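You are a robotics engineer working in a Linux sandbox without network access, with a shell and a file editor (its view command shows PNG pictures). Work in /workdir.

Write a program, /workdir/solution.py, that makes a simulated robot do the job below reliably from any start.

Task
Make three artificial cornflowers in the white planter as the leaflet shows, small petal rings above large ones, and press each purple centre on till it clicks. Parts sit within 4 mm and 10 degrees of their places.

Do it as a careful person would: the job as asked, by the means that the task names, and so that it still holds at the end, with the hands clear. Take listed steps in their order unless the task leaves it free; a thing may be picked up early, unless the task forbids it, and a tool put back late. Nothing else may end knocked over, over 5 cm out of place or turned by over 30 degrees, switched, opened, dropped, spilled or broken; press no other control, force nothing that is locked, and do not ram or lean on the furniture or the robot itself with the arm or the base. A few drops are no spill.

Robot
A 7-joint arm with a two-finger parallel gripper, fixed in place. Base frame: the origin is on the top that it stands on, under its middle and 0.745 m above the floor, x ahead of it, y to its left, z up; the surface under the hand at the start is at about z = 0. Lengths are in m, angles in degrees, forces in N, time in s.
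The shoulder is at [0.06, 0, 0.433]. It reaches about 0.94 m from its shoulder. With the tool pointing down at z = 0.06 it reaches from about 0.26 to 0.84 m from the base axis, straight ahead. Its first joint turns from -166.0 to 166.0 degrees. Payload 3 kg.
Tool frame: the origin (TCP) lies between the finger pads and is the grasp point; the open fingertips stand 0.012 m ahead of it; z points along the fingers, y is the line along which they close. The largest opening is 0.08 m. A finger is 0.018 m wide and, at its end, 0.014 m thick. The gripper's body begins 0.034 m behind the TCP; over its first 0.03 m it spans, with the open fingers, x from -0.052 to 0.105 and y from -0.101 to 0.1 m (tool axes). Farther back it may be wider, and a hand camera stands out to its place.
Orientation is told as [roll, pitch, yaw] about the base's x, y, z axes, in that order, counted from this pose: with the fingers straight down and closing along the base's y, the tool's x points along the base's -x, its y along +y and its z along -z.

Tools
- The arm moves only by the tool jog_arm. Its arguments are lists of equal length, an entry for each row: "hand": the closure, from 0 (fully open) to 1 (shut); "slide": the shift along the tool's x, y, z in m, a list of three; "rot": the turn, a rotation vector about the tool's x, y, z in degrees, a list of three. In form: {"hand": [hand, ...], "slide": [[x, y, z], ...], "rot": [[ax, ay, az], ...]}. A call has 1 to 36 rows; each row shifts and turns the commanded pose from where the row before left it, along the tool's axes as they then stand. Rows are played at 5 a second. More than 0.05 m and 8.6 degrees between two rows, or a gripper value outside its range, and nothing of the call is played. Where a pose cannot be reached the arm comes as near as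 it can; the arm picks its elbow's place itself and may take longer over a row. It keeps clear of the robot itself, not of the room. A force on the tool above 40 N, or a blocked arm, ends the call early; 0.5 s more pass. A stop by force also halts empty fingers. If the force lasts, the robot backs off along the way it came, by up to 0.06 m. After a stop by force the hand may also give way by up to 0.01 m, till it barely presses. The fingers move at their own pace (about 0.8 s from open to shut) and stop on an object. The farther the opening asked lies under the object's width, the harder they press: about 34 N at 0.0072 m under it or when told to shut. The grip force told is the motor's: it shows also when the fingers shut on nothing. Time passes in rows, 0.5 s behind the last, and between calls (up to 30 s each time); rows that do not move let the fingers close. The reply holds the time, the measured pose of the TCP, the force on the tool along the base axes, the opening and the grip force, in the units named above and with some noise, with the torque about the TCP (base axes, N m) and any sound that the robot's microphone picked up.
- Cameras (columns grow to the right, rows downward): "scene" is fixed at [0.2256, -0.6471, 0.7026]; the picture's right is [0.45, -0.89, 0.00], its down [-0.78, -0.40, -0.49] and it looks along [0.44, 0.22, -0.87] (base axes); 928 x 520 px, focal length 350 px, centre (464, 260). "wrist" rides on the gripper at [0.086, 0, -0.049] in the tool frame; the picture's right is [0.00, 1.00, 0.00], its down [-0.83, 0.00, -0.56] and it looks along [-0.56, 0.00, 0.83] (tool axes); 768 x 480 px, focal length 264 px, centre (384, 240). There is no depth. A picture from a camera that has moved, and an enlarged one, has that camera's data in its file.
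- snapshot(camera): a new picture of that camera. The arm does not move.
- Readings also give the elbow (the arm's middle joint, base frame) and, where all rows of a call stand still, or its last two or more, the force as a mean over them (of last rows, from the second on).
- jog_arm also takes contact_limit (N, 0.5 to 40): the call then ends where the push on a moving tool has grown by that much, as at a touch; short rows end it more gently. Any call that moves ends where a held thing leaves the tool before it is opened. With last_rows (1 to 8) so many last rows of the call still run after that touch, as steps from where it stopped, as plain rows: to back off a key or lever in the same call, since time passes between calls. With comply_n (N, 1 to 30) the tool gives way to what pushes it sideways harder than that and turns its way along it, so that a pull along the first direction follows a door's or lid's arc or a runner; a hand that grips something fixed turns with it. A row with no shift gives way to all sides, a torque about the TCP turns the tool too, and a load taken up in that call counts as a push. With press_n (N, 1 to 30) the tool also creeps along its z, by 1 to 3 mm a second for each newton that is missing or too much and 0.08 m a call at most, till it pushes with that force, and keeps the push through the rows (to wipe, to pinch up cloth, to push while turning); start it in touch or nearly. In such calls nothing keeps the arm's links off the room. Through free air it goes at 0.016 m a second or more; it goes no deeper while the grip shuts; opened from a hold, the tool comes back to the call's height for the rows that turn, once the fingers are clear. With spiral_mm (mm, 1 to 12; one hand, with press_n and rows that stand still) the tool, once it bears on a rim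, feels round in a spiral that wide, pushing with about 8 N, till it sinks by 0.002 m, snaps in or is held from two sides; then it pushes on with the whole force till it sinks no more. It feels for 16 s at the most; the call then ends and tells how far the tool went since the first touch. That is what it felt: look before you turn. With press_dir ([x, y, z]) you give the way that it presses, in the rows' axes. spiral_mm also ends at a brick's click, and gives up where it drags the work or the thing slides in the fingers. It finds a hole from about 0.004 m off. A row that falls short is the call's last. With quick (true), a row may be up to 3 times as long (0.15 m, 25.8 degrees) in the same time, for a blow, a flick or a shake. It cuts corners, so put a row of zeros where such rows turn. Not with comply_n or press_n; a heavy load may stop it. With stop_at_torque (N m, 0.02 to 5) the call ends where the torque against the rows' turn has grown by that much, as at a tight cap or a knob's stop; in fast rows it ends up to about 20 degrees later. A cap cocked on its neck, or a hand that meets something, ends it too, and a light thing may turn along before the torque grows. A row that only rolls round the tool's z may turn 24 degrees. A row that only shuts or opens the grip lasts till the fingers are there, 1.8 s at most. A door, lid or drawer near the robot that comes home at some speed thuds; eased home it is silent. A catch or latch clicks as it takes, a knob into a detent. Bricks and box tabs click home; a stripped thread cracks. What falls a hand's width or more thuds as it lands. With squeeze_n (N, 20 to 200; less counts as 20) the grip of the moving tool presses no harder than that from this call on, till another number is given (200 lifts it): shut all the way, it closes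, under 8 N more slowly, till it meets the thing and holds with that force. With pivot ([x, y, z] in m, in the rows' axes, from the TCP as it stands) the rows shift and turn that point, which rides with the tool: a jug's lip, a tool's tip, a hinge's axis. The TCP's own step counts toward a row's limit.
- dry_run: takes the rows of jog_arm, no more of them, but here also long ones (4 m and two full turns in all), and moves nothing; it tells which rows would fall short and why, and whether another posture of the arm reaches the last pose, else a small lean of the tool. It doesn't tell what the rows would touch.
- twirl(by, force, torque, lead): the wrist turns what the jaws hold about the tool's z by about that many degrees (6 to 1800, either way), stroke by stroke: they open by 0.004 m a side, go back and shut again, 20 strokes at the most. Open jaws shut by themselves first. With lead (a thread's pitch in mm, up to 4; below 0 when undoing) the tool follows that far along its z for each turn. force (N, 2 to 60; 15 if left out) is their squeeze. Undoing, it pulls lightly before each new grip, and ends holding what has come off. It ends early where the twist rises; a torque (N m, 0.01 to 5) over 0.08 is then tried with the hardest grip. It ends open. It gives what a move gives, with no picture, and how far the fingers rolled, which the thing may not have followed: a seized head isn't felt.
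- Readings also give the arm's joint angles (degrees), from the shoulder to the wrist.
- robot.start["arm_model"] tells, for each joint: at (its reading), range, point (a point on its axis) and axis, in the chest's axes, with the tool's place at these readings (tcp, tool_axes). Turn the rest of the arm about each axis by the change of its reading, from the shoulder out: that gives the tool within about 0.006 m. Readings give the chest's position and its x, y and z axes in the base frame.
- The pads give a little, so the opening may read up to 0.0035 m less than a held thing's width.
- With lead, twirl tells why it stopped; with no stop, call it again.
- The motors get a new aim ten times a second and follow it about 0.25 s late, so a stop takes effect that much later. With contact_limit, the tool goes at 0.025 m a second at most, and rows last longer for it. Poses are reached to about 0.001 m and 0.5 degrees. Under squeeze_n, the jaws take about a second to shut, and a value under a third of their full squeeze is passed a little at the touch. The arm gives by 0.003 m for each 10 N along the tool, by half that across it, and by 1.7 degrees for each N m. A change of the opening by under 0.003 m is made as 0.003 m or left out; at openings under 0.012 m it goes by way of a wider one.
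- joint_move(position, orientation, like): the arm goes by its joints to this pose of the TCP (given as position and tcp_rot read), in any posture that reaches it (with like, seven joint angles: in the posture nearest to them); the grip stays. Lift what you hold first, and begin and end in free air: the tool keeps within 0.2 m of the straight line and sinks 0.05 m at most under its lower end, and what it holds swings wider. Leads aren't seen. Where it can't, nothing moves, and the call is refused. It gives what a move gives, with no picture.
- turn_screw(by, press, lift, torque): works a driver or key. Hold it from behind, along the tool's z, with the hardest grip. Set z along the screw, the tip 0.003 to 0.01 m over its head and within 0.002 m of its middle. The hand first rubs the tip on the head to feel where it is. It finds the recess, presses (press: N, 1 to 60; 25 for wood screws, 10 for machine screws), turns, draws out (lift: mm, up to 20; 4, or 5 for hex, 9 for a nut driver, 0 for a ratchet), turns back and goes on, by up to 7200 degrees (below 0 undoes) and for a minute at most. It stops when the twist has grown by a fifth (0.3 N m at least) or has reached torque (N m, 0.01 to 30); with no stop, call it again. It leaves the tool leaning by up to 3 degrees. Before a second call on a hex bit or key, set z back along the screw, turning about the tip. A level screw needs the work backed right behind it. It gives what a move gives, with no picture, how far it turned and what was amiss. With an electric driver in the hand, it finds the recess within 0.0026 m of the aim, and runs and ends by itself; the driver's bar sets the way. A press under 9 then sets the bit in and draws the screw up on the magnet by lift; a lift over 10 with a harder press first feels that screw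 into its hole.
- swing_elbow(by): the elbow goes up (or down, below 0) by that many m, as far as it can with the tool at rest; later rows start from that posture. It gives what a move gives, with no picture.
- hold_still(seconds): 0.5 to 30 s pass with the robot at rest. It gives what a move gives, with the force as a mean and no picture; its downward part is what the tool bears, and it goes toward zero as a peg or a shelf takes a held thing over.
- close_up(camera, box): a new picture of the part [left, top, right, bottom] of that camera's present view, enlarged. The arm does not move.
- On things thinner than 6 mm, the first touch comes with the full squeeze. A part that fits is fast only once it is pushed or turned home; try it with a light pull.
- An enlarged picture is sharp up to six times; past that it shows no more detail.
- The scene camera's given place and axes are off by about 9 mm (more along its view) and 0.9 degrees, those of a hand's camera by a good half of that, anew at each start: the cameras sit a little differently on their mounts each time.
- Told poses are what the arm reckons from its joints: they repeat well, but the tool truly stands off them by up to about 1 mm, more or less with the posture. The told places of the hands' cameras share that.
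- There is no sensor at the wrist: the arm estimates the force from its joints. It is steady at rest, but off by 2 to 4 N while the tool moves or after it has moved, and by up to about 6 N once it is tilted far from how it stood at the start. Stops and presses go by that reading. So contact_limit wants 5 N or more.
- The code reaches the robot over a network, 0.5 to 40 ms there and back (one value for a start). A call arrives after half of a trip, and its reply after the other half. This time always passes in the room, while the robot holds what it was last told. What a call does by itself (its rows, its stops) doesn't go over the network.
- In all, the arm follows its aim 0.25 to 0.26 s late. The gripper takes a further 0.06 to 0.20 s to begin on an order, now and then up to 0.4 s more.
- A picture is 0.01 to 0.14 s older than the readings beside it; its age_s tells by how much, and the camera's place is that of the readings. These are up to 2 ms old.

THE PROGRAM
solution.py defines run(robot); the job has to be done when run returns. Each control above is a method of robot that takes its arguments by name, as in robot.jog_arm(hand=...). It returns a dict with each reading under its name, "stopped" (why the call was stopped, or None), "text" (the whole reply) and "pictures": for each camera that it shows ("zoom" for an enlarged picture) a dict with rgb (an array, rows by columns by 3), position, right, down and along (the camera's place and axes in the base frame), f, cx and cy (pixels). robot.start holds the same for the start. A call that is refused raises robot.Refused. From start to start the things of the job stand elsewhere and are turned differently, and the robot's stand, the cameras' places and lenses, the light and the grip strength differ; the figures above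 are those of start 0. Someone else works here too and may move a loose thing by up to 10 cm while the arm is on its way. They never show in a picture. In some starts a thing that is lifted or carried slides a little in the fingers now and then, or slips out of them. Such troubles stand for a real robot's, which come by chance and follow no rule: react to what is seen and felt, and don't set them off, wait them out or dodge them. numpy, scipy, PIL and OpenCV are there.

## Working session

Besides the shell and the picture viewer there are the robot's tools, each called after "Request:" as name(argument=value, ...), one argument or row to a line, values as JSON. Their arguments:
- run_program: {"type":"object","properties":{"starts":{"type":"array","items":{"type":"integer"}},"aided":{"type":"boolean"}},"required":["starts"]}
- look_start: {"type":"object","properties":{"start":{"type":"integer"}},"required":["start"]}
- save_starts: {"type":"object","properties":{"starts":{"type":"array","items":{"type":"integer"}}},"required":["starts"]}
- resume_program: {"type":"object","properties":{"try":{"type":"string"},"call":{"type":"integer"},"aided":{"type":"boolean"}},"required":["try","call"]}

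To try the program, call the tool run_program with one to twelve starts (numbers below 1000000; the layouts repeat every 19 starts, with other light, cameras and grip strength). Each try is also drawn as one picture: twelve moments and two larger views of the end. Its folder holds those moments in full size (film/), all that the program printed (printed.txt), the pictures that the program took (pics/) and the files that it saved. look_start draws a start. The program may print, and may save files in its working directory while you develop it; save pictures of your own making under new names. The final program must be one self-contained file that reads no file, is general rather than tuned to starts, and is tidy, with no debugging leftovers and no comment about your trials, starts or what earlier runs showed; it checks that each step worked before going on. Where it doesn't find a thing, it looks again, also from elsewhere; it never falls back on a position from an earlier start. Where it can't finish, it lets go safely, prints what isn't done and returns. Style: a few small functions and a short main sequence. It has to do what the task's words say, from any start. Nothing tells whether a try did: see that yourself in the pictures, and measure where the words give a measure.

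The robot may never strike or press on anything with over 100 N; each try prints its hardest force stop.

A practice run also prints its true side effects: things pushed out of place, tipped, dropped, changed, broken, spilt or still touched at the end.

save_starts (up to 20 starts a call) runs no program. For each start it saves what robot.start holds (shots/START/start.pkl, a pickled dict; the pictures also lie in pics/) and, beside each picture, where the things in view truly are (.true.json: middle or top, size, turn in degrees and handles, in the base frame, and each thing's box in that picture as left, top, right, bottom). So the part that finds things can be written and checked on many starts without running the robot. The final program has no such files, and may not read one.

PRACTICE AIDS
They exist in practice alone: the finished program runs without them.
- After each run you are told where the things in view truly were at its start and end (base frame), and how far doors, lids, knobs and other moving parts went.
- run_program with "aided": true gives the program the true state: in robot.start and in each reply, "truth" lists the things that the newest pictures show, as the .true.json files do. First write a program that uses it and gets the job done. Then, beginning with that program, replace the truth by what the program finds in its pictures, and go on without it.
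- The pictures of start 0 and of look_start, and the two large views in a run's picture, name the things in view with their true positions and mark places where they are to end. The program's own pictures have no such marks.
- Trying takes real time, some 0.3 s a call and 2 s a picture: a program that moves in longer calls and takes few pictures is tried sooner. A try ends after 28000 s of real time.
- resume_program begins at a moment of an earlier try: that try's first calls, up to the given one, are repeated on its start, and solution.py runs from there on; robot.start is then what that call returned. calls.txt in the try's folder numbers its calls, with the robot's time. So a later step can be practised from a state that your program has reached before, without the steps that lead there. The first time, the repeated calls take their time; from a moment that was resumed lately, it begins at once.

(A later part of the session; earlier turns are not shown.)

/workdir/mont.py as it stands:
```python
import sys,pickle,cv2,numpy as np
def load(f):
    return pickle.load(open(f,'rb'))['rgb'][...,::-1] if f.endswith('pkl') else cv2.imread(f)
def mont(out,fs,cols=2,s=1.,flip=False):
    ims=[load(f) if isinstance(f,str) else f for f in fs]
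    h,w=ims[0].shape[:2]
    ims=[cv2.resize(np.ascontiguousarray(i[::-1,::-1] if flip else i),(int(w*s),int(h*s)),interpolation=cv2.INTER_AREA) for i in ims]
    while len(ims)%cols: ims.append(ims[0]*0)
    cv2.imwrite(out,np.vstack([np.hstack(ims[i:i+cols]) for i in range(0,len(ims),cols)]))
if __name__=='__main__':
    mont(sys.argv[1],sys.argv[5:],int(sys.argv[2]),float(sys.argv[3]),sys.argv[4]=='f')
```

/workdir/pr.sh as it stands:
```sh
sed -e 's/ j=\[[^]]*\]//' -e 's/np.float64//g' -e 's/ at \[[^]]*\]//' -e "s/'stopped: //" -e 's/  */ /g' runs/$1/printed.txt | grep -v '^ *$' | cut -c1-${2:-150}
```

```bash
cd /workdir && cat p4.py
```

```text
# ---------------------------------------------------------------- planning

class Bench:
    """What is known of the table: the sockets, each flower's parts so far, the loose parts, and what the fingers met."""

    def __init__(self):
        self.sockets, self.stacks, self.parts, self.bumps = None, ([], [], []), [], []

    def yaw(self):
        return heading(self.sockets[2] - self.sockets[0])

    def remove(self, part):
        self.parts = [other for other in self.parts if other is not part]

    def missing(self):
        """The shapes that are neither mounted nor known to lie anywhere."""
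        known = [part.shape for part in self.known()]
        return [shape for shape in SHAPES for _ in range([s for _, s in STEPS].count(shape) - known.count(shape))]

    def seat(self, k, place, shape):
        """Where the shape belongs as the part with that number in flower k."""
        stack, height = self.stacks[k], 0
        if place == 1:
            height = stack[0].seat * MM
        elif place > 1:
            height = height_of(stack[0]) - CUP_DEPTH + sum(s.seat for s in stack[2:place]) * MM
        return upright(self.sockets[k] + (height - SOCKET_DEPTH) * UP, self.yaw() + LEAF_TURNS[k] * bool(shape.blade))

    def flower(self, k):
        return [Part(shape, self.seat(k, place, shape)) for place, shape in enumerate(self.stacks[k])]

    def post(self, k):
        """What the next part of flower k goes on, as a shape with its origin at the top, where it should be."""
        parts = self.flower(k)
        if not parts:
            return Part(SOCKET, upright(self.sockets[k]))
        carrier, last = parts[0 if len(parts) < 3 else 2], parts[-1]
        top = upright(along(carrier.pose, height_of(carrier.shape)))
        if len(parts) < 3:
            return Part(STEM_TIP, top)
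        drop = (top.p[2] - last.pose.p[2]) / MM
        pieces = [(colour, [(z - drop, r) for z, r in profile]) for colour, profile in last.shape.pieces]
        if len(parts) > 3:
            hub, pin = last.shape.seat - drop, [(z - height_of(CUP) / MM, r) for z, r in CUP.pieces[0][1][-3:]]
            pieces[0] = ('green', [(hub - 4, 6.17), (hub, 6.17), (hub, pin[0][1])] + pin)
        return Part(Shape('pin', pieces), top)

    def known(self, skip=None):
        """All parts but the loose one or the flower to skip."""
        return [p for p in self.parts if p is not skip] + [p for k in range(3) if k is not skip for p in self.flower(k)]

    def rim(self):
        sides = grid(np.arange(-.14, .141, .01), [-.04, .04], [.004]), grid([-.14, .14], np.arange(-.03, .031, .01), [.004])
        return self.sockets[1] + np.vstack(sides) @ rotation([0, 0, self.yaw()]).T

    def obstacles(self, skip=None):
        walls = [self.rim() * [1, 1, share] for share in (.2, .4, .6, .8, 1)]
        return np.vstack([FIXTURES] + walls + self.bumps + [surface(*part) for part in self.known(skip)])

    def level(self):
        """A height that clears all parts."""
        return max([.1] + [along(pose, height_of(shape))[2] for shape, pose in self.known()]) + .035


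def holding(hold, pitch, ahead):
    """A part's pose in the tool frame when it is gripped with that pitch."""
    axes = rotation(hold.turn) @ tool_axes([0, pitch, 0])
    return inverse(Pose(np.array([hold.out, 0, hold.height]) * MM - ahead * axes[:, 2], axes))


def opening_for(shape, tight=False):
    return min(shape.hold.width + (30 if shape.hold.width > 20 else 18) - 8 * tight, 80) * MM


def best_spin(arm, pose, held, spins, opening, obstacles, sweep, ground=0):
    """(cost, pose spun about its axis) for which the hand has most room at the poses of its sweep and reaches them."""
    options, near = [(np.inf, None)], obstacles[np.linalg.norm(obstacles - pose.p, axis=1) < .36]
    for spin in spins:
        tools = sweep(compose(spun(pose, spin), inverse(held)))
        room = min(clearance(tool, opening, near) for tool in tools) if lowest(tools[0], hand_boxes(opening)) > ground else 0
        joints = [arm.clear_of(tool, obstacles) for tool in tools[:2]] if room > .002 else [None]
        if all(q is not None for q in joints):
            strain = abs(joints[0][6] + 45) / 300 + abs(joints[0][4]) / 60 + max(50 - joints[0][3], 0) ** 2 / 60
            options.append((max(.018 - room, 0) / .005 + strain, spun(pose, spin)))
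    return min(options, key=lambda option: option[0])


def spins_of(shape):
    return range(0, 360, 180 if shape.blade else 15)


def plan_hold(arm, bench, k, shape, pose, held):
    """(cost, spun pose) for holding the shape at that pose on flower k, coming from above and leaving backward."""
    return best_spin(arm, pose, held, spins_of(shape), opening_for(shape), bench.obstacles(k),
                     lambda tool: [tool, shifted(tool, .07 * UP), backed(tool, .03)])


def tool_on_flower(arm, bench, k, point, held):
    """The tool's pose for working on the centre of flower k, with the held pose at the point."""
    pose = plan_hold(arm, bench, k, CENTRE, upright(point), held)[1]
    if pose is None:
        raise Trouble('there is no room for the hand')
    return compose(pose, inverse(held))


def plan_mount(arm, bench, k, shape, held):
    last = Pose(bench.post(k).pose.p - shape.depth * MM * UP, bench.seat(k, len(bench.stacks[k]), shape).R)
    return plan_hold(arm, bench, k, shape, last, held)


def grips(part):
    """(cost, shape with its hold, pose in the hand) for the ways to grip a part as it stands or lies."""
    shape, hold, lean = part.shape, part.shape.hold, tilt(part.pose.R)
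    ways = [(abs(more) / 4, hold, hold.pitch + more) for more in (0, 8, -8, 16, 24, 28, 32, 36, 40)] if lean < 8 or shape.blade else []
    if lean > 8 and shape.blade:
        blades = [Hold(22, 3, 5.5, 0, 24, (side, 39, 180)) for side in (-90, 90)]
        ways += [(4 + abs(pitch) / 8, blade, pitch) for blade in blades for pitch in range(-45, 46, 15)]
    elif lean > 8:
        heights = range(shape.seat + 20, hold.height + 18, 10) if shape in STEMS else [hold.height]
        ways = [(abs(less) / 10 + abs(lean - less) / 20 + abs(height - hold.height) / 25 + (side < 0),
                 hold._replace(height=height), side * (lean - less)) for less, height, side in grid(range(-40, 51, 10), heights, (1, -1))]
    for cost, hold, pitch in sorted(ways):
        for ahead in np.linspace(hold.ahead, 9.7, 1 if on_board(part.pose) else 7):
            yield cost + (ahead - hold.ahead) / 3, shape._replace(hold=hold), holding(hold, pitch, ahead * MM)


def plan_fetch(arm, bench, k, part):
    """The shape with its hold, its spun pose and its pose in the hand, for which both taking and mounting it go well."""
    def sweep(tool):
        return [tool] + [shifted(backed(tool, HOVER), side * STEREO * tool.R[:, 1]) for side in (-1, 1)]
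    obstacles, best, fallen = bench.obstacles(part), (np.inf, None, None, None), not on_board(part.pose)
    ground = surface(*part)[:, 2].min() + .0003 if fallen else .001
    for cost, shape, held in grips(part):
        if cost < best[0]:
            more, pose = best_spin(arm, part.pose, held, spins_of(shape), opening_for(shape, fallen), obstacles, sweep, ground)
            if cost + more < best[0]:
                best = min(best, (cost + more + plan_mount(arm, bench, k, shape, held)[0], shape, pose, held), key=lambda b: b[0])
    return best[1:]


def cheapest(arm, options, obstacles):
    """Of options (cost, tool poses, ...), the cheapest whose poses the arm reaches, without its cost."""
    for option in sorted(options, key=lambda option: option[0]):
        if all(arm.clear_of(tool, obstacles) is not None for tool in option[1]):
            return option[1:]
    raise Trouble('there is no room for the hand')


def grabs(part):
    """(cost, tool pose) for the ways to get the fingers round a part; a stem goes anywhere, an upturned ring by its hub."""
    (shape, pose), length = part, height_of(part.shape)
    upturned = shape.hold.width > 20 and tilt(pose.R) > 135
    heights = [0] if upturned else np.arange(.008, length - .005, .01) if shape in STEMS else [.4 * length]
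    pitches = (-45, 45) if upturned else (0,) if shape in STEMS else range(-45, 61, 15)
    ground = pose.p[2] - .0032 if upturned else surface(*part)[:, 2].min() + .0008
    for height, yaw, pitch in grid(heights, heading(pose.R[:, 2]) + np.arange(0, 360, 15), pitches):
        tool = backed(Pose(along(pose, height), tool_axes([0, pitch, yaw])), .009)
        bottom = max(ground, along(pose, height)[2] - .012)
        yield abs(pitch) / 30 + abs(height / length - .4), shifted(tool, (bottom - lowest(tool, hand_boxes(0)[:1])) * UP)


def plan_grab(arm, bench, part):
    """Tool poses, before and at the grip, and an opening for taking a part anyhow."""
    points, obstacles, options = surface(*part), bench.obstacles(part), []
    for cost, tool in grabs(part):
        local = (points - tool.p) @ tool.R
        across = np.r_[0, local[(np.abs(local[:, 0]) < .012) & (local[:, 2] < .014), 1]]
        tool, opening = shifted(tool, (across.min() + across.max()) / 2 * tool.R[:, 1]), np.ptp(across) + .01
        room = min(clearance(backed(tool, back), opening, obstacles) for back in (0, .03, HOVER))
        if opening < (.045 if part.shape in STEMS else .08) and room > .001:
            options.append((cost + max(.012 - room, 0) / .004 + opening / .01, [backed(tool, HOVER), tool], opening))
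    return cheapest(arm, options, obstacles)


def plan_set_down(arm, bench):
    """A tool pose that rests the held part on the free table before the planter, its top up or away from the planter."""
    obstacles, options = bench.obstacles(), []
    tree = cKDTree(obstacles)
    for x, y, yaw, pitch in grid([.38, .43, .48], [-.54, -.5, -.46, -.42], range(0, 360, 30), range(-45, 46, 15)):
        tool = Pose(np.array([x, y, 0]), tool_axes([0, pitch, yaw]))
        tool = shifted(tool, -arm.underside(tool) * UP)
        pose = compose(tool, arm.held)
        points = surface(arm.part, pose)
        room, drop = tree.query(points)[0].min(), points[:, 2].min() + .3 * points[:, 2].mean()
        if room > .008 and points[:, 1].min() > TABLE[0, 1] + .025 and clearance(tool, .08, obstacles) > .015:
            cost = drop / .004 + max(tilt(pose.R) - 95, 0) / 4 + 5 * pose.R[1, 2] - min(room, .1) / .02
            options.append((cost, [tool, shifted(tool, bench.level() * UP)]))
    return cheapest(arm, options, obstacles)[0][0]


def plan_push(arm, bench, k, now, goal):
    """Tool poses from above to the end of a push on a blade that turns flower k's leaves from now to the goal."""
    others = [surface(*part) for part in bench.flower(k) if part.shape is not LEAF]
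    obstacles, blades, options = np.vstack([bench.obstacles(k)] + others), surface(LEAF, goal), []
    for side, swing, pitch in grid((-1, 1), range(-110, 111, 10), range(40, 91, 10)):
        push = side * np.sign(now.R[:, 1] @ goal.R[:, 0]) * goal.R[:, 1]
        end = backed(Pose(goal.p + goal.R @ [side * .029, 0, .023] - .04 * push, tool_axes([0, pitch, heading(-push) + swing])), .012)
        for _ in range(12):
            end = shifted(end, min(clearance(end, 0, blades), .01) * push)
        start = shifted(end, -.025 * push)
        way = [shifted(backed(start, .05), rise * UP) for rise in (.2, .13, .06, 0)] + [start, end]
        room = min(clearance(tool, 0, obstacles) for tool in way)
        if room > .002:
            options.append((max(.012 - room, 0) / .003 + abs(swing) / 20 + pitch / 30, way))
    return cheapest(arm, options, obstacles)[0]


def low_way(arm, bench, goal):
    """Poses that bring the held part to the goal, turning as the joints would and rising no sooner than needed."""
    start, obstacles, way = arm.pose, bench.obstacles(), []
    points, tree, end = surface(arm.part, arm.held), cKDTree(obstacles), arm.joints_for(goal)
    if end is None:
        raise Trouble('a pose is out of reach')

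    def clear(tool):
        near = min(clearance(tool, arm.reading['width'], obstacles), tree.query(tool.p + points @ tool.R.T)[0].min())
        return near > .02 and arm.underside(tool) > .035
    for share, joints in zip(np.linspace(0, 1, 16), np.linspace(arm.reading['joint angles'], end, 16)):
        tool = Pose(start.p + share * (goal.p - start.p), arm.forward(joints).R)
        tool = shifted(tool, (bench.level() - arm.underside(tool)) * UP)
        while tool.p[2] > start.p[2] and clear(shifted(tool, -.01 * UP)):
            tool = shifted(tool, -.01 * UP)
        way.append(tool)
    heights = np.maximum.accumulate([max(tool.p[2], start.p[2]) for tool in way])[1:]
    way = [start] + [Pose(np.r_[tool.p[:2], z], tool.R) for tool, z in zip(way, heights)] + [goal]
    return [pose for a, b in zip(way, way[1:]) for pose in between(a, b, .016)]


# ---------------------------------------------------------------- the job

def approach(arm, goal):
    if not arm.creep(goal, .02, 10):
        raise Trouble('the hand met something on its way')


def close_on(arm, bench, tool, part):
    """Brings the open fingers to the pose, for a fallen stem on till they touch, shuts them and gives their width."""
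    tool = backed(tool, -.0025 if part.shape in STEMS and not on_board(part.pose) else 0)
    approach(arm, backed(tool, .03))
    arm.settle(backed(tool, .03))
    if arm.creep(backed(tool, .004)) and arm.creep(tool, .001):
        arm.settle(tool)
    else:
        arm.go(backed(arm.pose, .0006))
    if np.linalg.norm(arm.pose.p - tool.p) > .006:
        side = arm.reading['width'] / 2 + .01
        tips = arm.pose.p + grid([-.015, 0, .015], [-side, side], [.009]) @ arm.pose.R.T
        bench.bumps += [tips] if tilt(part.pose.R) > 8 else []
        raise Trouble('the fingers met something')
    arm.grip(0)
    return arm.reading['width']


def lift(arm, bench, part, shape, held, way):
    bench.remove(part)
    arm.part, arm.held, bench.bumps = shape, held, []
    if not arm.creep(shifted(arm.pose, .03 * way), .004, 10):
        raise Trouble(f'the {shape.name} does not come off')


def let_go(arm, opening):
    arm.part = None
    arm.grip(opening)
    arm.wait()
    arm.creep(backed(arm.pose, .025), .005, 12)


def set_down(arm, bench):
    tool = plan_set_down(arm, bench)
    arm.travel(tool, bench.level())
    approach(arm, shifted(tool, .02 * UP))
    arm.creep(shifted(tool, .001 * UP))
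    let_go(arm, min(np.ptp(surface(arm.part, arm.held)[:, 1]) + .02, .08))


def move_clear(arm, bench, part):
    """Lays a part that cannot be mounted from where it lies on the free table."""
    (hover, tool), opening = plan_grab(arm, bench, part)
    arm.grip(opening)
    arm.travel(hover, bench.level())
    approach(arm, hover)
    width = close_on(arm, bench, tool, part)
    shape = part.shape._replace(hold=part.shape.hold._replace(width=max(width / MM, 1.5)))
    lift(arm, bench, part, shape, compose(inverse(arm.pose), part.pose), -tool.R[:, 2])
    arm.go(hover, .01)
    set_down(arm, bench)


def choose(arm, bench, k, shape):
    """A part of that shape and the plan for taking it: a fallen one first, else the one nearest to the planter."""
    parts = [part for part in bench.parts if part.shape is shape]
    parts.sort(key=lambda part: on_board(part.pose) + np.linalg.norm(part.pose.p - bench.sockets[1]))
    if not parts:
        raise Trouble(f'no {shape.name} is to be seen')
    for part in parts:
        gripped, pose, held = plan_fetch(arm, bench, k, part)
        if gripped:
            return part, gripped, pose, held
    move_clear(arm, bench, parts[0])
    raise Trouble(f'the {shape.name} lay awkwardly and had to be moved')


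def fetch(arm, bench, k, shape, doubtful=True):
    """Takes a part of that shape; one that does not clearly stand on its board is first looked at from all round."""
    part, gripped, guess, held = choose(arm, bench, k, shape)
    hover, width, standing = backed(compose(guess, inverse(held)), HOVER), gripped.hold.width * MM, on_board(guess)
    arm.grip(opening_for(gripped, not standing))
    arm.travel(hover, bench.level())
    approach(arm, hover)
    room = ([10, 10, 2], turn_reach(shape)) if standing else ([5] * 3, [4, 4, 4 if shape.blade else .5])
    found = arm.measure(shape, guess, *room)
    if doubtful and standing and found.score < .53:
        bench.remove(part)
        part = lying_part(arm, bench, shape, [Blob(shape.pieces[-1][0], surface(*part))])
        if part:
            bench.parts.append(part)
            return fetch(arm, bench, k, shape, False)
    if found.score < .37 or not part:
        raise Trouble(f'the {shape.name} is not where it was')
    if abs(close_on(arm, bench, compose(found.pose, inverse(held)), part) - width) > np.clip(.12 * width, .0025, .0045):
        raise Trouble(f'the {shape.name} is not gripped well')
    x, _, z = compose(inverse(arm.pose), found.pose).p
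    lift(arm, bench, part, gripped, Pose(np.array([x, held.p[1], z]), held.R), found.pose.R[:, 2] if standing else UP)


def check_hold(arm):
    """Measures where the part sits in the fingers now, for it may have slid."""
    arm.wait()
    guess, hold = compose(arm.pose, arm.held), arm.part.hold
    view = arm.look(surface(arm.part, guess), .018)
    reach, turn = ([4, 2, 9], [5, 8, .5]) if hold.width > 20 else ([5] * 3, [8] * 3) if hold.out else ([1.4, 1, 21], [2, 4, .5])
    stayed, slid = (fit(arm.part, guess, [view], r, turn) for r in (np.minimum(reach, 1.6), reach))
    found = slid if slid.score > stayed.score + .05 else stayed
    if found.score > .3:
        arm.held = compose(inverse(arm.pose), found.pose)


def mount(arm, bench, k, nudge):
    """Threads the held part onto its post, or into its socket, stands the flower straight, and lets go."""
    shape, post, last = arm.part, bench.post(k), plan_mount(arm, bench, k, arm.part, arm.held)[1]
    if last is None:
        set_down(arm, bench)
        raise Trouble(f'the {shape.name} has to be gripped anew')

    def tool_at(foot):
        return compose(Pose(foot, last.R), inverse(arm.held))
    lookout = arm.above(looking_down(tool_at(post.pose.p + .035 * UP)), bench.level())
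    lookout = arm.above(facing(lookout, post.pose.p), bench.level())
    arm.follow(low_way(arm, bench, lookout))
    arm.travel(lookout, bench.level())
    check_hold(arm)
    found = arm.measure(*post, [12, 12, 3], [.1] * 3 if post.shape is SOCKET else [3, 3, .5])
    if found.score < .4 or np.linalg.norm(found.pose.p - post.pose.p) > .011:
        raise Trouble('the flower is not where it was')
    tip = found.pose.p + last.R @ nudge
    arm.travel(tool_at(tip), bench.level())
    approach(arm, tool_at(tip + .012 * UP))
    check_hold(arm)
    arm.creep(tool_at(tip + .003 * UP))
    arm.settle(tool_at(tip + .003 * UP), arm.held.p)
    arm.creep(tool_at(tip - shape.depth * MM * UP), .0015, 6)
    check_hold(arm)
    foot = compose(arm.pose, arm.held).p
    if not .55 * shape.depth * MM < tip[2] - foot[2] < (SOCKET_DEPTH + .002 if post.shape is SOCKET else 1):
        raise Trouble(f'the {shape.name} did not go on')
    if post.shape is not SOCKET:
        arm.creep(shifted(arm.pose, (post.pose.p - foot) * [1, 1, 0] + .0003 * UP), .0015)
    let_go(arm, opening_for(shape) - .006)


def seated(arm, bench, k, shape, place):
    """Looks from above whether the shape sits in that place of flower k; gives its pose or None."""
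    seat = bench.seat(k, place, shape)
    if not place:
        shape, seat = STEM_TIP, upright(along(seat, height_of(shape)))
    level = max(bench.level(), seat.p[2] + height_of(shape) + .03)
    near = np.linalg.norm(arm.pose.p[:2] - seat.p[:2]) < .03 and tilt(arm.pose.R) > 140
    arm.travel(facing(arm.above(Pose(seat.p, arm.pose.R if near else tool_axes([0, 0, bench.yaw() + 90])), level), seat.p), level)
    found = arm.measure(shape, seat, [9, 9, 6], [4, 4, 90 if shape.blade else .5])
    if found.score > .39 + 8 * np.linalg.norm(found.pose.p - seat.p) and abs(found.pose.p[2] - seat.p[2]) < .0035:
        return found.pose


def press(arm, bench, k, centre):
    """Presses the centre with the shut fingertips, harder each time, till it clicks."""
    top = along(centre, height_of(CENTRE))
    tool = tool_on_flower(arm, bench, k, top, Pose(np.array([0, 0, .012]), tool_axes([0, 0, 0])))
    arm.grip(0)
    arm.travel(tool, max(bench.level(), top[2] + .03))
    approach(arm, shifted(tool, .005 * UP))
    arm.clicked = False
    for limit in (10, 15, 20, 26, 32):
        arm.settle(shifted(tool, .002 * UP))
        arm.creep(shifted(tool, -.014 * UP), .001, limit)
        arm.go(shifted(arm.pose, (tool.p[2] + .002 - arm.pose.p[2]) * UP), .002)
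        if arm.clicked:
            return
    raise Trouble('the centre does not click')


def add_part(arm, bench, attempt, k, shape):
    """One step of the leaflet; after a trouble it goes on from wherever the part has got to."""
    place = len(bench.stacks[k])
    pose = attempt and not arm.part and seated(arm, bench, k, shape, place)
    if not pose and not arm.part:
        if attempt:
            survey(arm, bench)
        fetch(arm, bench, k, shape)
    if not pose:
        mount(arm, bench, k, NUDGES[attempt])
        pose = seated(arm, bench, k, shape, place)
    if not pose:
        raise Trouble(f'the {shape.name} is not in its place')
    if shape is CENTRE:
        press(arm, bench, k, pose)
    bench.stacks[k].append(shape)


def turn_leaves(arm, bench, attempt):
    """Checks which way all leaves point, and pushes back a pair that has been turned."""
    seats, turns = [bench.seat(k, 1, LEAF) for k in range(3)], np.arange(-90, 90, 1.5)
    views = close_views(arm, bench, np.vstack([surface(LEAF, seat) for seat in seats]), .02)
    for k, seat in enumerate(seats):
        shifts = grid(*[(-.0015, 0, .0015)] * 2, [0])
        error = turns[np.argmax([sum(match(LEAF, spun(seat, turn), views, shifts, 1.6 * MM)).max() for turn in turns])]
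        if abs(error) > 5:
            *way, end = plan_push(arm, bench, k, spun(seat, error), spun(seat, error - np.clip(error, -25, 25)))
            arm.grip(0)
            arm.travel(way[0], bench.level())
            for goal in way:
                approach(arm, goal)
            arm.settle(way[-1])
            arm.creep(end, .002, 10)
            for goal in way[::-1]:
                arm.creep(goal, .01, 10)
            raise Trouble('a pair of leaves had been turned')


def straighten(arm, bench, attempt, k):
    """Checks that flower k stands upright, and if not draws it there by its centre, for stem and cup have play."""
    pose, held = seated(arm, bench, k, CENTRE, len(bench.stacks[k]) - 1), holding(CENTRE.hold, 0, CENTRE.hold.ahead * MM)
    if not pose:
        raise Trouble('a centre is not in its place')
    if np.linalg.norm(along(pose, .008)[:2] - bench.sockets[k][:2]) > .0018 + .0002 * attempt:
        tool = tool_on_flower(arm, bench, k, along(pose, .013) - .013 * UP, held)
        arm.grip(opening_for(CENTRE) - .006)
        arm.travel(tool, bench.level())
        close_on(arm, bench, tool, Part(CENTRE, pose))
        arm.creep(Pose(np.r_[bench.sockets[k][:2], tool.p[2]], tool.R), .001)
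        let_go(arm, opening_for(CENTRE) - .006)
        raise Trouble('a flower was leaning')


def look_round(arm, bench, attempt):
    if not attempt:
        locate_planter(arm, bench)
    survey(arm, bench)


def leave(arm, bench, attempt):
    if arm.part:
        set_down(arm, bench)
    arm.travel(STATIONS[0], max(bench.level(), SURVEY_LEVEL))


def withdraw(arm):
    """Takes the hand up out of whatever it was doing."""
    if not arm.part:
        arm.grip(min(arm.reading['width'] + .02, .08))
    arm.creep(shifted(arm.pose, .05 * UP), .005, 12)


def persist(arm, bench, task, step, *args):
    """Does a step till it goes through without trouble, looking for the planter anew before each repeat."""
    for attempt in range(len(NUDGES)):
        try:
            if attempt:
                withdraw(arm)
                locate_planter(arm, bench)
            step(arm, bench, attempt, *args)
            return True
        except Trouble as trouble:
            print(f'{task}: {trouble}.')
    print(f'Not done: {task}, and what depends on it.')
    return False


def assemble(arm, bench, steps):
    """Does steps of the leaflet and then checks the leaves; tells whether all parts went on."""
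    if all(persist(arm, bench, f'Adding the {shape.name} to flower {k + 1}', add_part, k, shape) for k, shape in steps):
        persist(arm, bench, 'Checking the leaves', turn_leaves)
        return True


def run(robot):
    arm, bench = Arm(robot), Bench()
    if persist(arm, bench, 'Finding the parts', look_round) and assemble(arm, bench, STALKS) and assemble(arm, bench, HEADS):
        for k in range(3):
            persist(arm, bench, f'Checking flower {k + 1}', straighten, k)
    persist(arm, bench, 'Clearing the hand', leave)
```

```bash
cd /workdir && cat mk.sh; echo ----; cat dev.py; echo ----; cat dev2.py; echo ----; cat dev3.py; echo ----; cat t33.py; echo ----; cat t39.py; echo ----; cat tr.sh; ls runs | tail -14
```

```text
cat p1.py p2.py p3.py p4.py > sol.py; cat sol.py dev.py dev2.py > solution.py
if [ -n "$1" ]; then echo "DROPS, DROP_SHARE, LAST = $1" >> solution.py; cat dev3.py >> solution.py; fi
python3 -c "import solution" && wc -l sol.py
----


import pickle as _pk
_CAP = [3200]; _n = [0]; _tag = ['']; _truth = [None]
def _brief(r):
    extra = [l for l in r['text'].split('\n') if l.split(':')[0] not in ('time_s', 'position', 'tcp_rot', 'force', 'torque', 'width', 'grip_force', 'joint angles', 'elbow', 'chest position', 'chest axes', "joints allow a turn about the tool's z of", 'mean force', 'stops so far')]
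    return f"t={r['time_s']} p={r['position']} r={r['tcp_rot']} j={[round(x) for x in r['joint angles']]} w={r['width']} {[e.replace('the force on the tool changed by as much as was asked', 'F').split('; the comm')[0][:130] for e in extra] or ''}"
_note = Arm.note
def _note2(s, r):
    b = _brief(r)
    if r['time_s'] > _CAP[0]: raise RuntimeError('time cap')
    if b[-1] == ']': print('   !', b)
    return _note(s, r)
Arm.note = _note2
class _Robot:
    def __init__(s, r): s._r = r
    def __getattr__(s, k):
        f = getattr(s._r, k)
        if k not in ('close_up', 'snapshot'): return f
        def g(**kw):
            r = f(**kw); _truth[0] = r.get('truth'); return r
        return g
_init = Arm.__init__
def _init2(s, robot): _init(s, _Robot(robot)); _arm[0] = s
_arm = [None]; Arm.__init__ = _init2
_vinit = View.__init__
def _vinit2(s, c, mount):
    _vinit(s, c, mount); _n[0] += 1; s.n = _n[0]; a = _arm[0]
    d = {k: x for k, x in c.items() if k != 'rgb'}
    _pk.dump(d | dict(png=cv2.imencode('.png', c['rgb'])[1], mount=mount, p=a.pose.p, e=a.reading['tcp_rot'], w=a.reading['width'], t=a.reading['time_s'], truth=_truth[0]), open(f'{s.n:03d}.pkl', 'wb'))
View.__init__ = _vinit2
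_fit = fit
def fit(shape, guess, views, reach, turn):
    f = _fit(shape, guess, views, reach, turn)
    _pk.dump(dict(shape=tuple(shape._replace(hold=shape.hold and tuple(shape.hold))), guess=tuple(guess), n=[v.n for v in views], reach=reach, turn=turn, pose=tuple(f.pose), score=f.score), open('fits.pk', 'ab'))
    if (shape is not SOCKET or len(views) > 1) and not (len(views) == 1 and max(reach) == 1.6):
        print(f"  fit {shape.name} {[v.n for v in views]} at {f.pose.p.round(4)} d={(guess.R.T @ (f.pose.p - guess.p) * 1000).round(1)} tilt={tilt(f.pose.R):.1f} s={f.score:.2f} c={f.colour:.2f}")
    return f
----
import time as _time
def _wrap(name, after=None):
    f = globals()[name]
    def g(*a):
        t = _time.process_time()
        if name == 'add_part' and not a[2]: print(f"== {a[3]} {a[4].name} t={_arm[0].reading['time_s']}"); _step[0] += 1
        r = f(*a)
        if after: after(r, a, _time.process_time() - t)
        return r
    globals()[name] = g
_step = [-1]
def _true(name):
    key = {'short stem': 'short', 'long stem': 'long', 'centre': 'centre', 'cup': 'cup'}.get(name, name.replace(' ring', ''))
    return [(t['centre'], t['tilt']) for t in _truth[0] or [] if key in t['name']]
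def _lf(r, a, t):
    _pk.dump(dict(shape=a[0].name, blob=tuple(a[1]), n=[v.n for v in a[2]]), open('lying.pk', 'ab'))
    print(f'  lying {t:.0f}s {a[0].name} {len(a[1].points)} {[v.n for v in a[2]]} mid={along(r.pose, height_of(a[0]) / 2).round(4)} tilt={tilt(r.pose.R):.0f} s={r.score:.2f} true', _true(a[0].name))
_lying_fit = lying_fit
def lying_fit(*a):
    global fit
    keep, fit = fit, _fit
    try: return _lying_fit(*a)
    finally: fit = keep
_wrap('lying_fit', _lf)
_wrap('add_part')
_wrap('survey', lambda r, a, t: print(f'  survey {t:.0f}s', len(a[1].parts), 'missing', [s.name for s in a[1].missing()], [(p.shape.name, p.pose.p.round(3).tolist()) for p in a[1].parts if not on_board(p.pose)]))
_wrap('locate_planter', lambda r, a, t: print('  planter', a[1].sockets.round(4).tolist(), a[0].mount.round(4)))
_wrap('fetch', lambda r, a, t: print(f'  got {t:.0f}s', _brief(a[0].reading)))
_wrap('mount', lambda r, a, t: print(f'  put {t:.0f}s', _brief(a[0].reading)))
_wrap('straighten', lambda r, a, t: print(f'  straight', a[3]))
_wrap('set_down', lambda r, a, t: print('  set down', _brief(a[0].reading)))
_wrap('plan_grab', lambda r, a, t: print('  grab', r[0][1].p.round(3), r[0][1].R[:, 2].round(2), round(r[1], 3)))
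_wrap('plan_push', lambda r, a, t: print('  push', a[2], round(heading(a[3].R[:, 0]) - a[1].yaw()), '->', round(heading(a[4].R[:, 0]) - a[1].yaw()), r[-1].p.round(3), r[-1].R[:, 2].round(2)))
_run = run
def run(robot):
    try: _run(robot)
    finally:
        import resource
        _arm[0].zoom([150, 40, 618, 332]); print('mem', resource.getrusage(0).ru_maxrss // 1000); print(' ' * 1500)
----
import random as _rd
_low_way = low_way; _done = set(); _follow = Arm.follow; _drop = [False]
def low_way(arm, bench, goal):
    way = _low_way(arm, bench, goal)
    seed = int(abs(arm.robot.start['pictures']['wrist']['rgb'].sum()))
    group = DROPS[seed % len(DROPS)]
    if _step[0] in group and _step[0] not in _done:
        _done.add(_step[0]); r = _rd.Random(seed + _step[0])
        arm.follow(way[:max(1, int(len(way) * r.uniform(0, DROP_SHARE)))])
        print('  DEV drop at', _brief(arm.reading)); arm.part = None; arm.grip(min(arm.reading['width'] + .025, .08))
        raise Trouble('dev drop')
    return way
NUDGES = NUDGES[:4]
def _run(robot):
    arm, bench = Arm(robot), Bench()
    persist(arm, bench, 'Finding the parts', look_round); dead = set()
    for k, shape in STEPS[:LAST]:
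        if k in dead: _step[0] += 1; continue
        if not persist(arm, bench, f'Adding the {shape.name} to flower {k + 1}', add_part, k, shape):
            dead.add(k); persist(arm, bench, 'Clearing', leave)
    if not dead and LAST > 16:
        persist(arm, bench, 'Checking the leaves', turn_leaves)
        for k in range(3): persist(arm, bench, f'Checking flower {k + 1}', straighten, k)
    persist(arm, bench, 'Clearing the hand', leave)
----
from ov import *
import time,sys
class R: start=pickle.load(open('shots/0/start.pkl','rb'))
arm=Arm(R); b=Bench(); b.sockets,P=pickle.load(open('bench26.pk','rb')); S={s.name:s for s in SHAPES}
b.parts=[Part(S[n],Pose(*p)) for n,p in P]
rs=np.random.RandomState(int(sys.argv[1])); im=np.full((500,760,3),255,'u1'); px=lambda p:(int((p[0]+.05)*1000),int((-.1-p[1])*1000))
O=b.obstacles(); [cv2.circle(im,px(o),1,(90,90,90)) for o in O[O[:,2]<.06]]
def can(pt):
    if plan_fetch(arm,b,k,pt)[1] is not None: return 'd'
    try:
        (_,tool),o=plan_grab(arm,b,pt); arm.part,arm.held=pt.shape,compose(inverse(tool),pt.pose); plan_set_down(arm,b); r='g'
    except Trouble: r='x' if not arm.part else 's'
    arm.part=None; return r
for k,sh in STEPS[:3]:
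    part=min([p for p in b.parts if p.shape is sh],key=lambda p: np.linalg.norm(p.pose.p - b.sockets[1])); t0=time.time()
    b.parts=[p for p in b.parts if p is not part]; res=''
    while len(res)<14:
        yaw=rs.uniform(0,360); Rr=rotation([0,92,yaw])
        xy=part.pose.p[:2]+rs.uniform(0,1)*(b.sockets[k][:2]+[0,-.06]-part.pose.p[:2])+rs.normal(size=2)*.02
        p=Pose(np.r_[xy,0],Rr); p=shifted(p,-.02*Rr[:,2]); m=along(p,height_of(sh)/2)
        p=shifted(p,((.008 if m[0]<.25 and m[1]<-.23 else 0)-surface(sh,p)[:,2].min())*UP); Q=surface(sh,p)
        if cKDTree(b.obstacles()).query(Q)[0].min()<.003 or Q[:,1].max()>-.2 or in_planter(Q,b.sockets).any(): continue
        pt=Part(sh,p); r=can(pt)
        if r=='x':
            keep=b.parts; b.parts=[q for q in keep if q.shape in STEMS]; r='n' if can(pt)!='x' else 'x'; b.parts=keep
        res+=r; cv2.line(im,px(p.p),px(along(p,height_of(sh))),dict(d=(0,160,0),g=(255,0,0),x=(0,0,255),s=(255,0,255),n=(0,200,230))[r],2); cv2.circle(im,px(p.p),3,0,-1)
    print(k,sh.name,res,round(time.time()-t0))
    b.stacks[k].append(sh)
cv2.imwrite(f'v/s{sys.argv[1]}.png',im)
----
from ov import *
import sys
for a in sys.argv[1:]:
    r,n0=a.split(':'); n0=int(n0); C=[L(r,n) for n in range(n0,n0+18)]; V=[c[1] for c in C]
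    b=Bench(); line=[l for l in open(f'runs/{r}/printed.txt') if 'planter [[' in l][0]; b.sockets=np.array(eval(line[line.index('[['):line.index(']]')+2])); print(a)
    for blob in carve(V,b):
        if all(np.linalg.norm(surface(*part) - np.median(blob.points, 0), axis=1).min() > .016 for part in b.parts):
            p=standing_part(blob,V)
            if p: b.parts.append(p)
            if p: print(' ',len(blob.points),np.median(blob.points,0).round(3),'top',blob.points[:,2].max().round(3),np.ptp(blob.points,axis=0).round(3)[:2],p.shape.name,round(likeness(*p,V)[0],2))
----
bash pr.sh $1 ${2:-150} | grep -v -E "planter|^ fit|^ got|^ put|heard: snap|row [0-9]*: F'\]" | awk '/^==/{h=$0;next}{if(h){print h;h=""}print}' | sed -e 's/ true .*//' -e 's/Adding the .* to flower [0-9]: / X /' -e 's/ \[[0-9, ]*\] mid/ mid/'
022_start52
022_start53
023_start43
024_start55
024_start56
024_start57
024_start58
024_start59
024_start60
024_start61
024_start62
024_start63
024_start64
024_start65
```

```bash
cd /workdir && bash tr.sh 024_start56 220; ls runs/024_start56 | head -30; cat t35.py; cat t30.py
```

```text
 survey 16s 17 missing [] []
== 0 short stem t=219.8
 ! t=255.2 p=[0.2898, -0.413, 0.2108] r=[0.1, -34.3, 80.6] w=0.0002 ['stopped in row 33: the held thing left the tool']
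 X the short stem slipped out of the fingers.
 lying 12s short stem 315 mid=[ 0.3551 -0.4274 0.0064] tilt=91 s=0.86
 survey 25s 15 missing [] [('short stem', [0.29, -0.425, 0.007])]
 grab [ 0.306 -0.43 0.014] [ 0. 0. -1.] 0.043
 set down t=396.1 p=[0.4803, -0.461, 0.0377] r=[-0.1, 0.0, 0.2] w=0.0797 
 X the short stem lay awkwardly and had to be moved.
 survey 10s 15 missing [] []
 lying 15s short stem 130 mid=[ 0.5389 -0.4613 0.0092] tilt=86 s=0.78
 X a pose is out of reach.
 survey 10s 15 missing [] []
 lying 14s short stem 130 mid=[ 0.5389 -0.4616 0.0088] tilt=86 s=0.78
 X a pose is out of reach.
 survey 8s 15 missing [] []
 lying 14s short stem 130 mid=[ 0.5389 -0.4616 0.0088] tilt=86 s=0.78
 X a pose is out of reach.
 survey 8s 15 missing [] []
 lying 12s short stem 130 mid=[ 0.5389 -0.4614 0.0091] tilt=86 s=0.78
 X a pose is out of reach.
 survey 8s 15 missing [] []
 lying 13s short stem 130 mid=[ 0.5389 -0.4614 0.0092] tilt=86 s=0.78
 X a pose is out of reach.
 lying 14s short stem 405 mid=[ 0.539 -0.4615 0.0092] tilt=86 s=0.86
 survey 30s 16 missing [] [('short stem', [0.474, -0.462, 0.005])]
 X there is no room for the hand.
Not done: Adding the short stem to flower 1, and what depends on it.
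mem 371
001.pkl
002.pkl
003.pkl
004.pkl
005.pkl
006.pkl
007.pkl
008.pkl
009.pkl
010.pkl
011.pkl
012.pkl
013.pkl
014.pkl
015.pkl
016.pkl
017.pkl
018.pkl
019.pkl
020.pkl
021.pkl
022.pkl
023.pkl
024.pkl
025.pkl
026.pkl
027.pkl
028.pkl
029.pkl
030.pkl
from ov import *
import sys
r=sys.argv[1]; n0=int(sys.argv[2]); C=[L(r,n) for n in range(n0,n0+18)]; V=[c[1] for c in C]
b=Bench(); line=[l for l in open(f'runs/{r}/printed.txt') if 'planter [[' in l][-1]; b.sockets=np.array(eval(line[line.index('[['):line.index(']]')+2]))
for blob in carve(V,b):
    if all(np.linalg.norm(surface(*part) - np.median(blob.points, 0), axis=1).min() > .016 for part in b.parts):
        p=standing_part(blob,V)
        if p: b.parts.append(p)
        if blob.colour=='green': print(len(blob.points),np.median(blob.points,0).round(3),np.ptp(blob.points,axis=0).round(3),p and (p.shape.name,round(likeness(*p,V)[0],2)))
b.parts.append(Part(LEAF,upright([.189,-.314,.008],-8))); print("left")
for blob in carve(V,b): print(blob.colour,len(blob.points),np.median(blob.points,0).round(3),np.ptp(blob.points,axis=0).round(3))
q=np.array([eval(sys.argv[3])]); ims=[]
for v in V:
    if v.sees(q).all():
        u=v.pixels(q)[0]; im=cv2.getRectSubPix(v.rgb,(240,200),tuple(map(float,u))); m=cv2.getRectSubPix(v.mask('bright green').astype('f4'),(240,200),tuple(map(float,u)))
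        ims+=[im.astype('u1')[...,::-1].copy(),cv2.cvtColor((m*255).astype('u1'),cv2.COLOR_GRAY2BGR)]
mont('v/a.png',ims,4)
# offline: calibration and first survey from saved pictures
from ov import *
import sol,sys,time
class R0: start=pickle.load(open('shots/0/start.pkl','rb'))
NM={'flower cup':CUP,'leaf pair':LEAF,'flower centre':CENTRE,'large blue petal ring':LARGE_BLUE,'small blue petal ring':SMALL_BLUE,'large yellow petal ring':LARGE_YELLOW,'small yellow petal ring':SMALL_YELLOW,'pink bud ring':BUD,'short flower stem':SHORT,'long flower stem':LONG}
class A(Arm):
    def travel(s,*a): s.n+=1; s.c,s.v=L(s.r,s.n,np.zeros(6)); s.reading={'joint angles':s.joints_for(Pose(np.array(s.c['p']),tool_axes(s.c['e'])))}
    def wait(s): pass
    def look(s,*a): return s.v
for r in sys.argv[1:]:
    r=r.replace('runs/',''); arm=A(R0); arm.r,arm.n=r,1; t0=time.time()
    S=calibrate(arm,find_planter(L(r,1)[1])); t1=time.time()
    line=[l for l in open(f'runs/{r}/printed.txt') if 'planter [[' in l][0]; S0=np.array(eval(line[line.index('[['):line.index(']]')+2]))
    if S is None: print(r,'FAILED'); continue
    C=[L(r,n,arm.mount) for n in range(9,27)]; V=[c[1] for c in C]; b=Bench(); b.sockets=S; out=[]; rej=[]
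    T={tuple(t['centre']):NM[t['name']] for c in C for t in c[0]['truth'] or [] if t['name'] in NM}
    for blob in carve(V,b):
        if all(np.linalg.norm(surface(*part) - np.median(blob.points, 0), axis=1).min() > .016 for part in b.parts):
            p=standing_part(blob,V)
            if p: b.parts.append(p); out.append(round(float(likeness(*p,V)[0]),2))
            else: rej.append(len(blob.points))
    err=max([min(np.linalg.norm((along(p.pose,height_of(p.shape)/2)-t)[:2]) for p in b.parts if p.shape is sh) for t,sh in T.items() if any(p.shape is sh for p in b.parts)] or [0])
    print(r,f'{t1-t0:.0f}s {time.time()-t1:.0f}s dS',np.abs(S-S0).max(0).round(4)*1000,f'z {S[1,2]*1000:.1f}',len(b.parts),[s.name for s in b.missing()],sorted(out)[:4],f'err {err*1000:.1f}',rej,flush=True)
```

```bash
cd /workdir && cat t37.py; cat ov.py; ls v/bench_*; bash pr.sh 024_start56 200 | head -60
```

```text
from ov import *
import sys,time,os
class R0: start=pickle.load(open('shots/0/start.pkl','rb'))
arm=Arm(R0); S={s.name:s for s in SHAPES}
RUNS=[f'015_start{s}' for s in (23,25,26,27,30,31,32,33,34,35)]+[f'016_start{s}' for s in (36,37,38,39,40,41,43)]+['021_start47','021_start48']
for r in RUNS[int(sys.argv[1])::2]:
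    f=f'v/bench_{r}.pk'; b=Bench()
    if not os.path.exists(f):
        line=[l for l in open(f'runs/{r}/printed.txt') if 'planter [[' in l][0]; b.sockets=np.array(eval(line[line.index('[['):line.index(']]')+2])); V=[L(r,n)[1] for n in range(9,27)]
        for blob in carve(V,b):
            if all(np.linalg.norm(surface(*part) - np.median(blob.points, 0), axis=1).min() > .016 for part in b.parts): b.parts+=filter(None,[standing_part(blob,V)])
        pickle.dump((b.sockets,[(p.shape.name,tuple(p.pose)) for p in b.parts]),open(f,'wb'))
    b.sockets,P=pickle.load(open(f,'rb')); b.parts=[Part(S[n],Pose(*p)) for n,p in P]; out=[]; t0=time.time()
    for k,sh in STEPS:
        parts=sorted([p for p in b.parts if p.shape is sh],key=lambda p: np.linalg.norm(p.pose.p - b.sockets[1]))
        if not parts: out.append('?'); b.stacks[k].append(sh); continue
        g,pose,held=plan_fetch(arm,b,k,parts[0])
        out.append('X' if g is None else str(round(180-tilt(held.R))))
        b.remove(parts[0]); b.stacks[k].append(sh)
    for k in range(3):
        try: tool_on_flower(arm,b,k,b.flower(k)[-1].pose.p,holding(CENTRE.hold,0,.0055)); [plan_push(arm,b,k,spun(b.seat(k,1,LEAF),e),b.seat(k,1,LEAF)) for e in (-15,15)]
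        except Trouble: out.append(f'push{k}')
    print(r,*out,f'{time.time()-t0:.0f}s',flush=True)
from sol import *
import glob,pickle
from mont import mont
def L(run,n,mount=None):
    c=pickle.load(open(f'runs/{run}/{n:03d}.pkl','rb')); c['rgb']=cv2.imdecode(c['png'],1); return c,View(c,c['mount'] if mount is None else mount)
def fits(run):
    out=[]
    with open(f'runs/{run}/fits.pk','rb') as f:
        while True:
            try: d=pickle.load(f)
            except EOFError: return out
            d['shape']=Shape(*d['shape']); d['guess']=Pose(*d['guess']); d['pose']=Pose(*d['pose']); out.append(d)
def draw(v,shape,pose,size=380,gam=.6,k=.58):
    O=list(outline(shape,pose,v.eye)); U=v.pixels(np.vstack([o[1] for o in O])); m=(U.max(0)+U.min(0))/2; h=(U.max(0)-U.min(0)).max()*k; s=size/2/h
    im=cv2.warpAffine(v.rgb,np.array([[-s,0,size/2+s*m[0]],[0,-s,size/2+s*m[1]]]),(size,size),flags=cv2.INTER_CUBIC)
    im=(255*np.clip(im/255,0,1)**gam).astype('u1')[...,::-1].copy()
    for col,P,N,outer in O:
        for u,o in zip(v.pixels(P),outer): cv2.circle(im,tuple(int(x*16) for x in size/2-s*(u-m)),14,(0,0,255) if o else (255,255,0),-1,cv2.LINE_AA,4)
    return im
if __name__=='__main__':
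    import sys
    run=sys.argv[1]; ims=[]; F=fits(run)
    for n in map(int,sys.argv[2:]):
        for d in F:
            if n in d['n']:
                im=draw(L(run,n)[1],d['shape'],d['pose'],320,k=.7); cv2.putText(im,f"{n} {d['score']:.2f}",(3,15),0,.5,(255,255,255)); ims.append(im)
    mont('v/a.png',ims,min(4,len(ims)))
v/bench_015_start23.pk
v/bench_015_start25.pk
v/bench_015_start26.pk
v/bench_015_start27.pk
v/bench_015_start30.pk
v/bench_015_start31.pk
v/bench_015_start32.pk
v/bench_015_start33.pk
v/bench_015_start34.pk
v/bench_015_start35.pk
v/bench_016_start36.pk
v/bench_016_start37.pk
v/bench_016_start38.pk
v/bench_016_start39.pk
v/bench_016_start40.pk
v/bench_016_start41.pk
v/bench_016_start43.pk
v/bench_021_start47.pk
v/bench_021_start48.pk
 planter [[0.3193, -0.3132, 0.0554], [0.4109, -0.3046, 0.0554], [0.5025, -0.2959, 0.0554]] [ 0.0003 -0.0104 -0.0065 0.0102 0.002 0.0049]
 survey 16s 17 missing [] []
== 1 long stem t=67.0
 fit long stem [27, 28] d=[-0.2 -0.6 -0.1] tilt=2.5 s=0.69 c=0.78
 got 1s t=110.7 p=[0.2076, -0.2566, 0.1761] r=[-2.5, -35.2, 123.8] w=0.0053 
 fit long stem [29] d=[-0.2 0.3 -0. ] tilt=0.5 s=0.69 c=0.63
 fit socket [30, 31] d=[ 0.4 -0.4 0.3] tilt=0.0 s=0.98 c=1.00
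 fit long stem [32] d=[-0.3 0.5 -0.1] tilt=0.3 s=0.69 c=0.65
 ! t=141.0 p=[0.4121, -0.3053, 0.1581] r=[-0.1, -35.7, 140.9] w=0.0053 ['stopped in row 27: F']
 fit long stem [33] d=[-1.2 -0.3 -0. ] tilt=0.4 s=0.53 c=0.45
 put 2s t=146.1 p=[0.4232, -0.3145, 0.1784] r=[-0.1, -35.7, 141.0] w=0.0173 
 fit stem tip [34, 35] d=[-0.7 0.2 -0.9] tilt=0.2 s=0.94 c=1.00
== 2 short stem t=151.1
 fit short stem [36, 37] d=[-0.4 -0.7 0.3] tilt=0.3 s=0.67 c=0.74
 got 1s t=174.4 p=[0.1366, -0.2512, 0.1412] r=[-0.4, -35.5, 110.8] w=0.0053 
 fit short stem [38] d=[-1.5 0.3 -0.1] tilt=1.2 s=0.70 c=0.68
 fit socket [39, 40] d=[-0.2 -0.3 0. ] tilt=0.0 s=0.97 c=1.00
 fit short stem [41] d=[ 0.4 0.9 -0.1] tilt=0.8 s=0.65 c=0.63
 fit short stem [42] d=[-0.2 -0.2 23.8] tilt=0.2 s=0.42 c=0.30
 put 1s t=214.4 p=[0.5134, -0.304, 0.1428] r=[-0.5, -35.8, 140.6] w=0.0173 
 fit stem tip [43, 44] d=[ 0.4 0.1 -0.9] tilt=0.4 s=0.92 c=0.96
== 0 short stem t=219.8
 fit short stem [45, 46] d=[-1. -1.2 -0. ] tilt=0.2 s=0.65 c=0.73
 got 1s t=247.6 p=[0.0611, -0.2502, 0.1414] r=[-0.7, -35.3, 88.2] w=0.0053 
 ! t=255.2 p=[0.2898, -0.413, 0.2108] r=[0.1, -34.3, 80.6] w=0.0002 ['stopped in row 33: the held thing left the tool']
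Adding the short stem to flower 1: the short stem slipped out of the fingers.
 planter [[0.3193, -0.3132, 0.0554], [0.4109, -0.3046, 0.0554], [0.5025, -0.2959, 0.0554]] [ 0.0003 -0.0104 -0.0065 0.0102 0.002 0.0049]
 fit stem tip [49, 50] d=[-2.8 4.1 1.9] tilt=0.6 s=0.02 c=0.00
 lying 12s short stem 315 [69, 70, 71, 72, 73, 74] mid=[ 0.3551 -0.4274 0.0064] tilt=91 s=0.86 true [([0.502, -0.295, 0.085], 0), ([0.355, -0.426, 0.005], 90)]
 survey 25s 15 missing [] [('short stem', [0.29, -0.425, 0.007])]
 grab [ 0.306 -0.43 0.014] [ 0. 0. -1.] 0.043
 set down t=396.1 p=[0.4803, -0.461, 0.0377] r=[-0.1, 0.0, 0.2] w=0.0797 
Adding the short stem to flower 1: the short stem lay awkwardly and had to be moved.
 planter [[0.3189, -0.3091, 0.0554], [0.4106, -0.3018, 0.0554], [0.5023, -0.2944, 0.0554]] [ 0.0003 -0.0104 -0.0065 0.0102 0.002 0.0049]
 fit stem tip [77, 78] d=[-4.2 3.6 1.7] tilt=0.6 s=0.02 c=0.00
 survey 10s 15 missing [] []
 fit short stem [97, 98] d=[-0.4 -7.9 0.6] tilt=1.3 s=0.12 c=0.04
 lying 15s short stem 130 [99, 100, 101, 102, 103, 104] mid=[ 0.5389 -0.4613 0.0092] tilt=86 s=0.78 true [([0.502, -0.294, 0.085], 0), ([0.539, -0.46, 0.008], 86)]
Adding the short stem to flower 1: a pose is out of reach.
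 planter [[0.3189, -0.3091, 0.0554], [0.4106, -0.3018, 0.0554], [0.5023, -0.2944, 0.0554]] [ 0.0003 -0.0104 -0.0065 0.0102 0.002 0.0049]
 fit stem tip [107, 108] d=[1.9 4.7 1.2] tilt=0.5 s=0.02 c=0.00
 survey 10s 15 missing [] []
 fit short stem [127, 128] d=[-0.3 -8.1 0.9] tilt=0.9 s=0.12 c=0.03
 lying 14s short stem 130 [129, 130, 131, 132, 133, 134] mid=[ 0.5389 -0.4616 0.0088] tilt=86 s=0.78 true [([0.502, -0.294, 0.085], 0), ([0.539, -0.46, 0.008], 86)]
Adding the short stem to flower 1: a pose is out of reach.
 planter [[0.3189, -0.3091, 0.0554], [0.4106, -0.3018, 0.0554], [0.5023, -0.2944, 0.0554]] [ 0.0003 -0.0104 -0.0065 0.0102 0.002 0.0049]
 fit stem tip [137, 138] d=[1.3 4.4 1.9] tilt=0.3 s=0.01 c=0.00
 survey 8s 15 missing [] []
 fit short stem [157, 158] d=[ 1. -9.3 -0. ] tilt=0.6 s=0.09 c=0.04
 lying 14s short stem 130 [159, 160, 161, 162, 163, 164] mid=[ 0.5389 -0.4616 0.0088] tilt=86 s=0.78 true [([0.502, -0.294, 0.085], 0), ([0.539, -0.46, 0.008], 86)]
Adding the short stem to flower 1: a pose is out of reach.
 planter [[0.3189, -0.3091, 0.0554], [0.4106, -0.3018, 0.0554], [0.5023, -0.2944, 0.0554]] [ 0.0003 -0.0104 -0.0065 0.0102 0.002 0.0049]
 fit stem tip [167, 168] d=[0. 4.2 1.6] tilt=0.4 s=0.01 c=0.00
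 survey 8s 15 missing [] []
 fit short stem [187, 188] d=[ 0.1 -8.3 0.3] tilt=0.8 s=0.09 c=0.03
 lying 12s short stem 130 [189, 190, 191, 192, 193, 194] mid=[ 0.5389 -0.4614 0.0091] tilt=86 s=0.78 true [([0.502, -0.294, 0.085], 0), ([0.539, -0.46, 0.008], 86)]
Adding the short stem to flower 1: a pose is out of reach.
 planter [[0.3189, -0.3091, 0.0554], [0.4106, -0.3018, 0.0554], [0.5023, -0.2944, 0.0554]] [ 0.0003 -0.0104 -0.0065 0.0102 0.002 0.0049]
 fit stem tip [197, 198] d=[-0.1 4.1 1.9] tilt=0.7 s=0.02 c=0.00
 survey 8s 15 missing [] []
```

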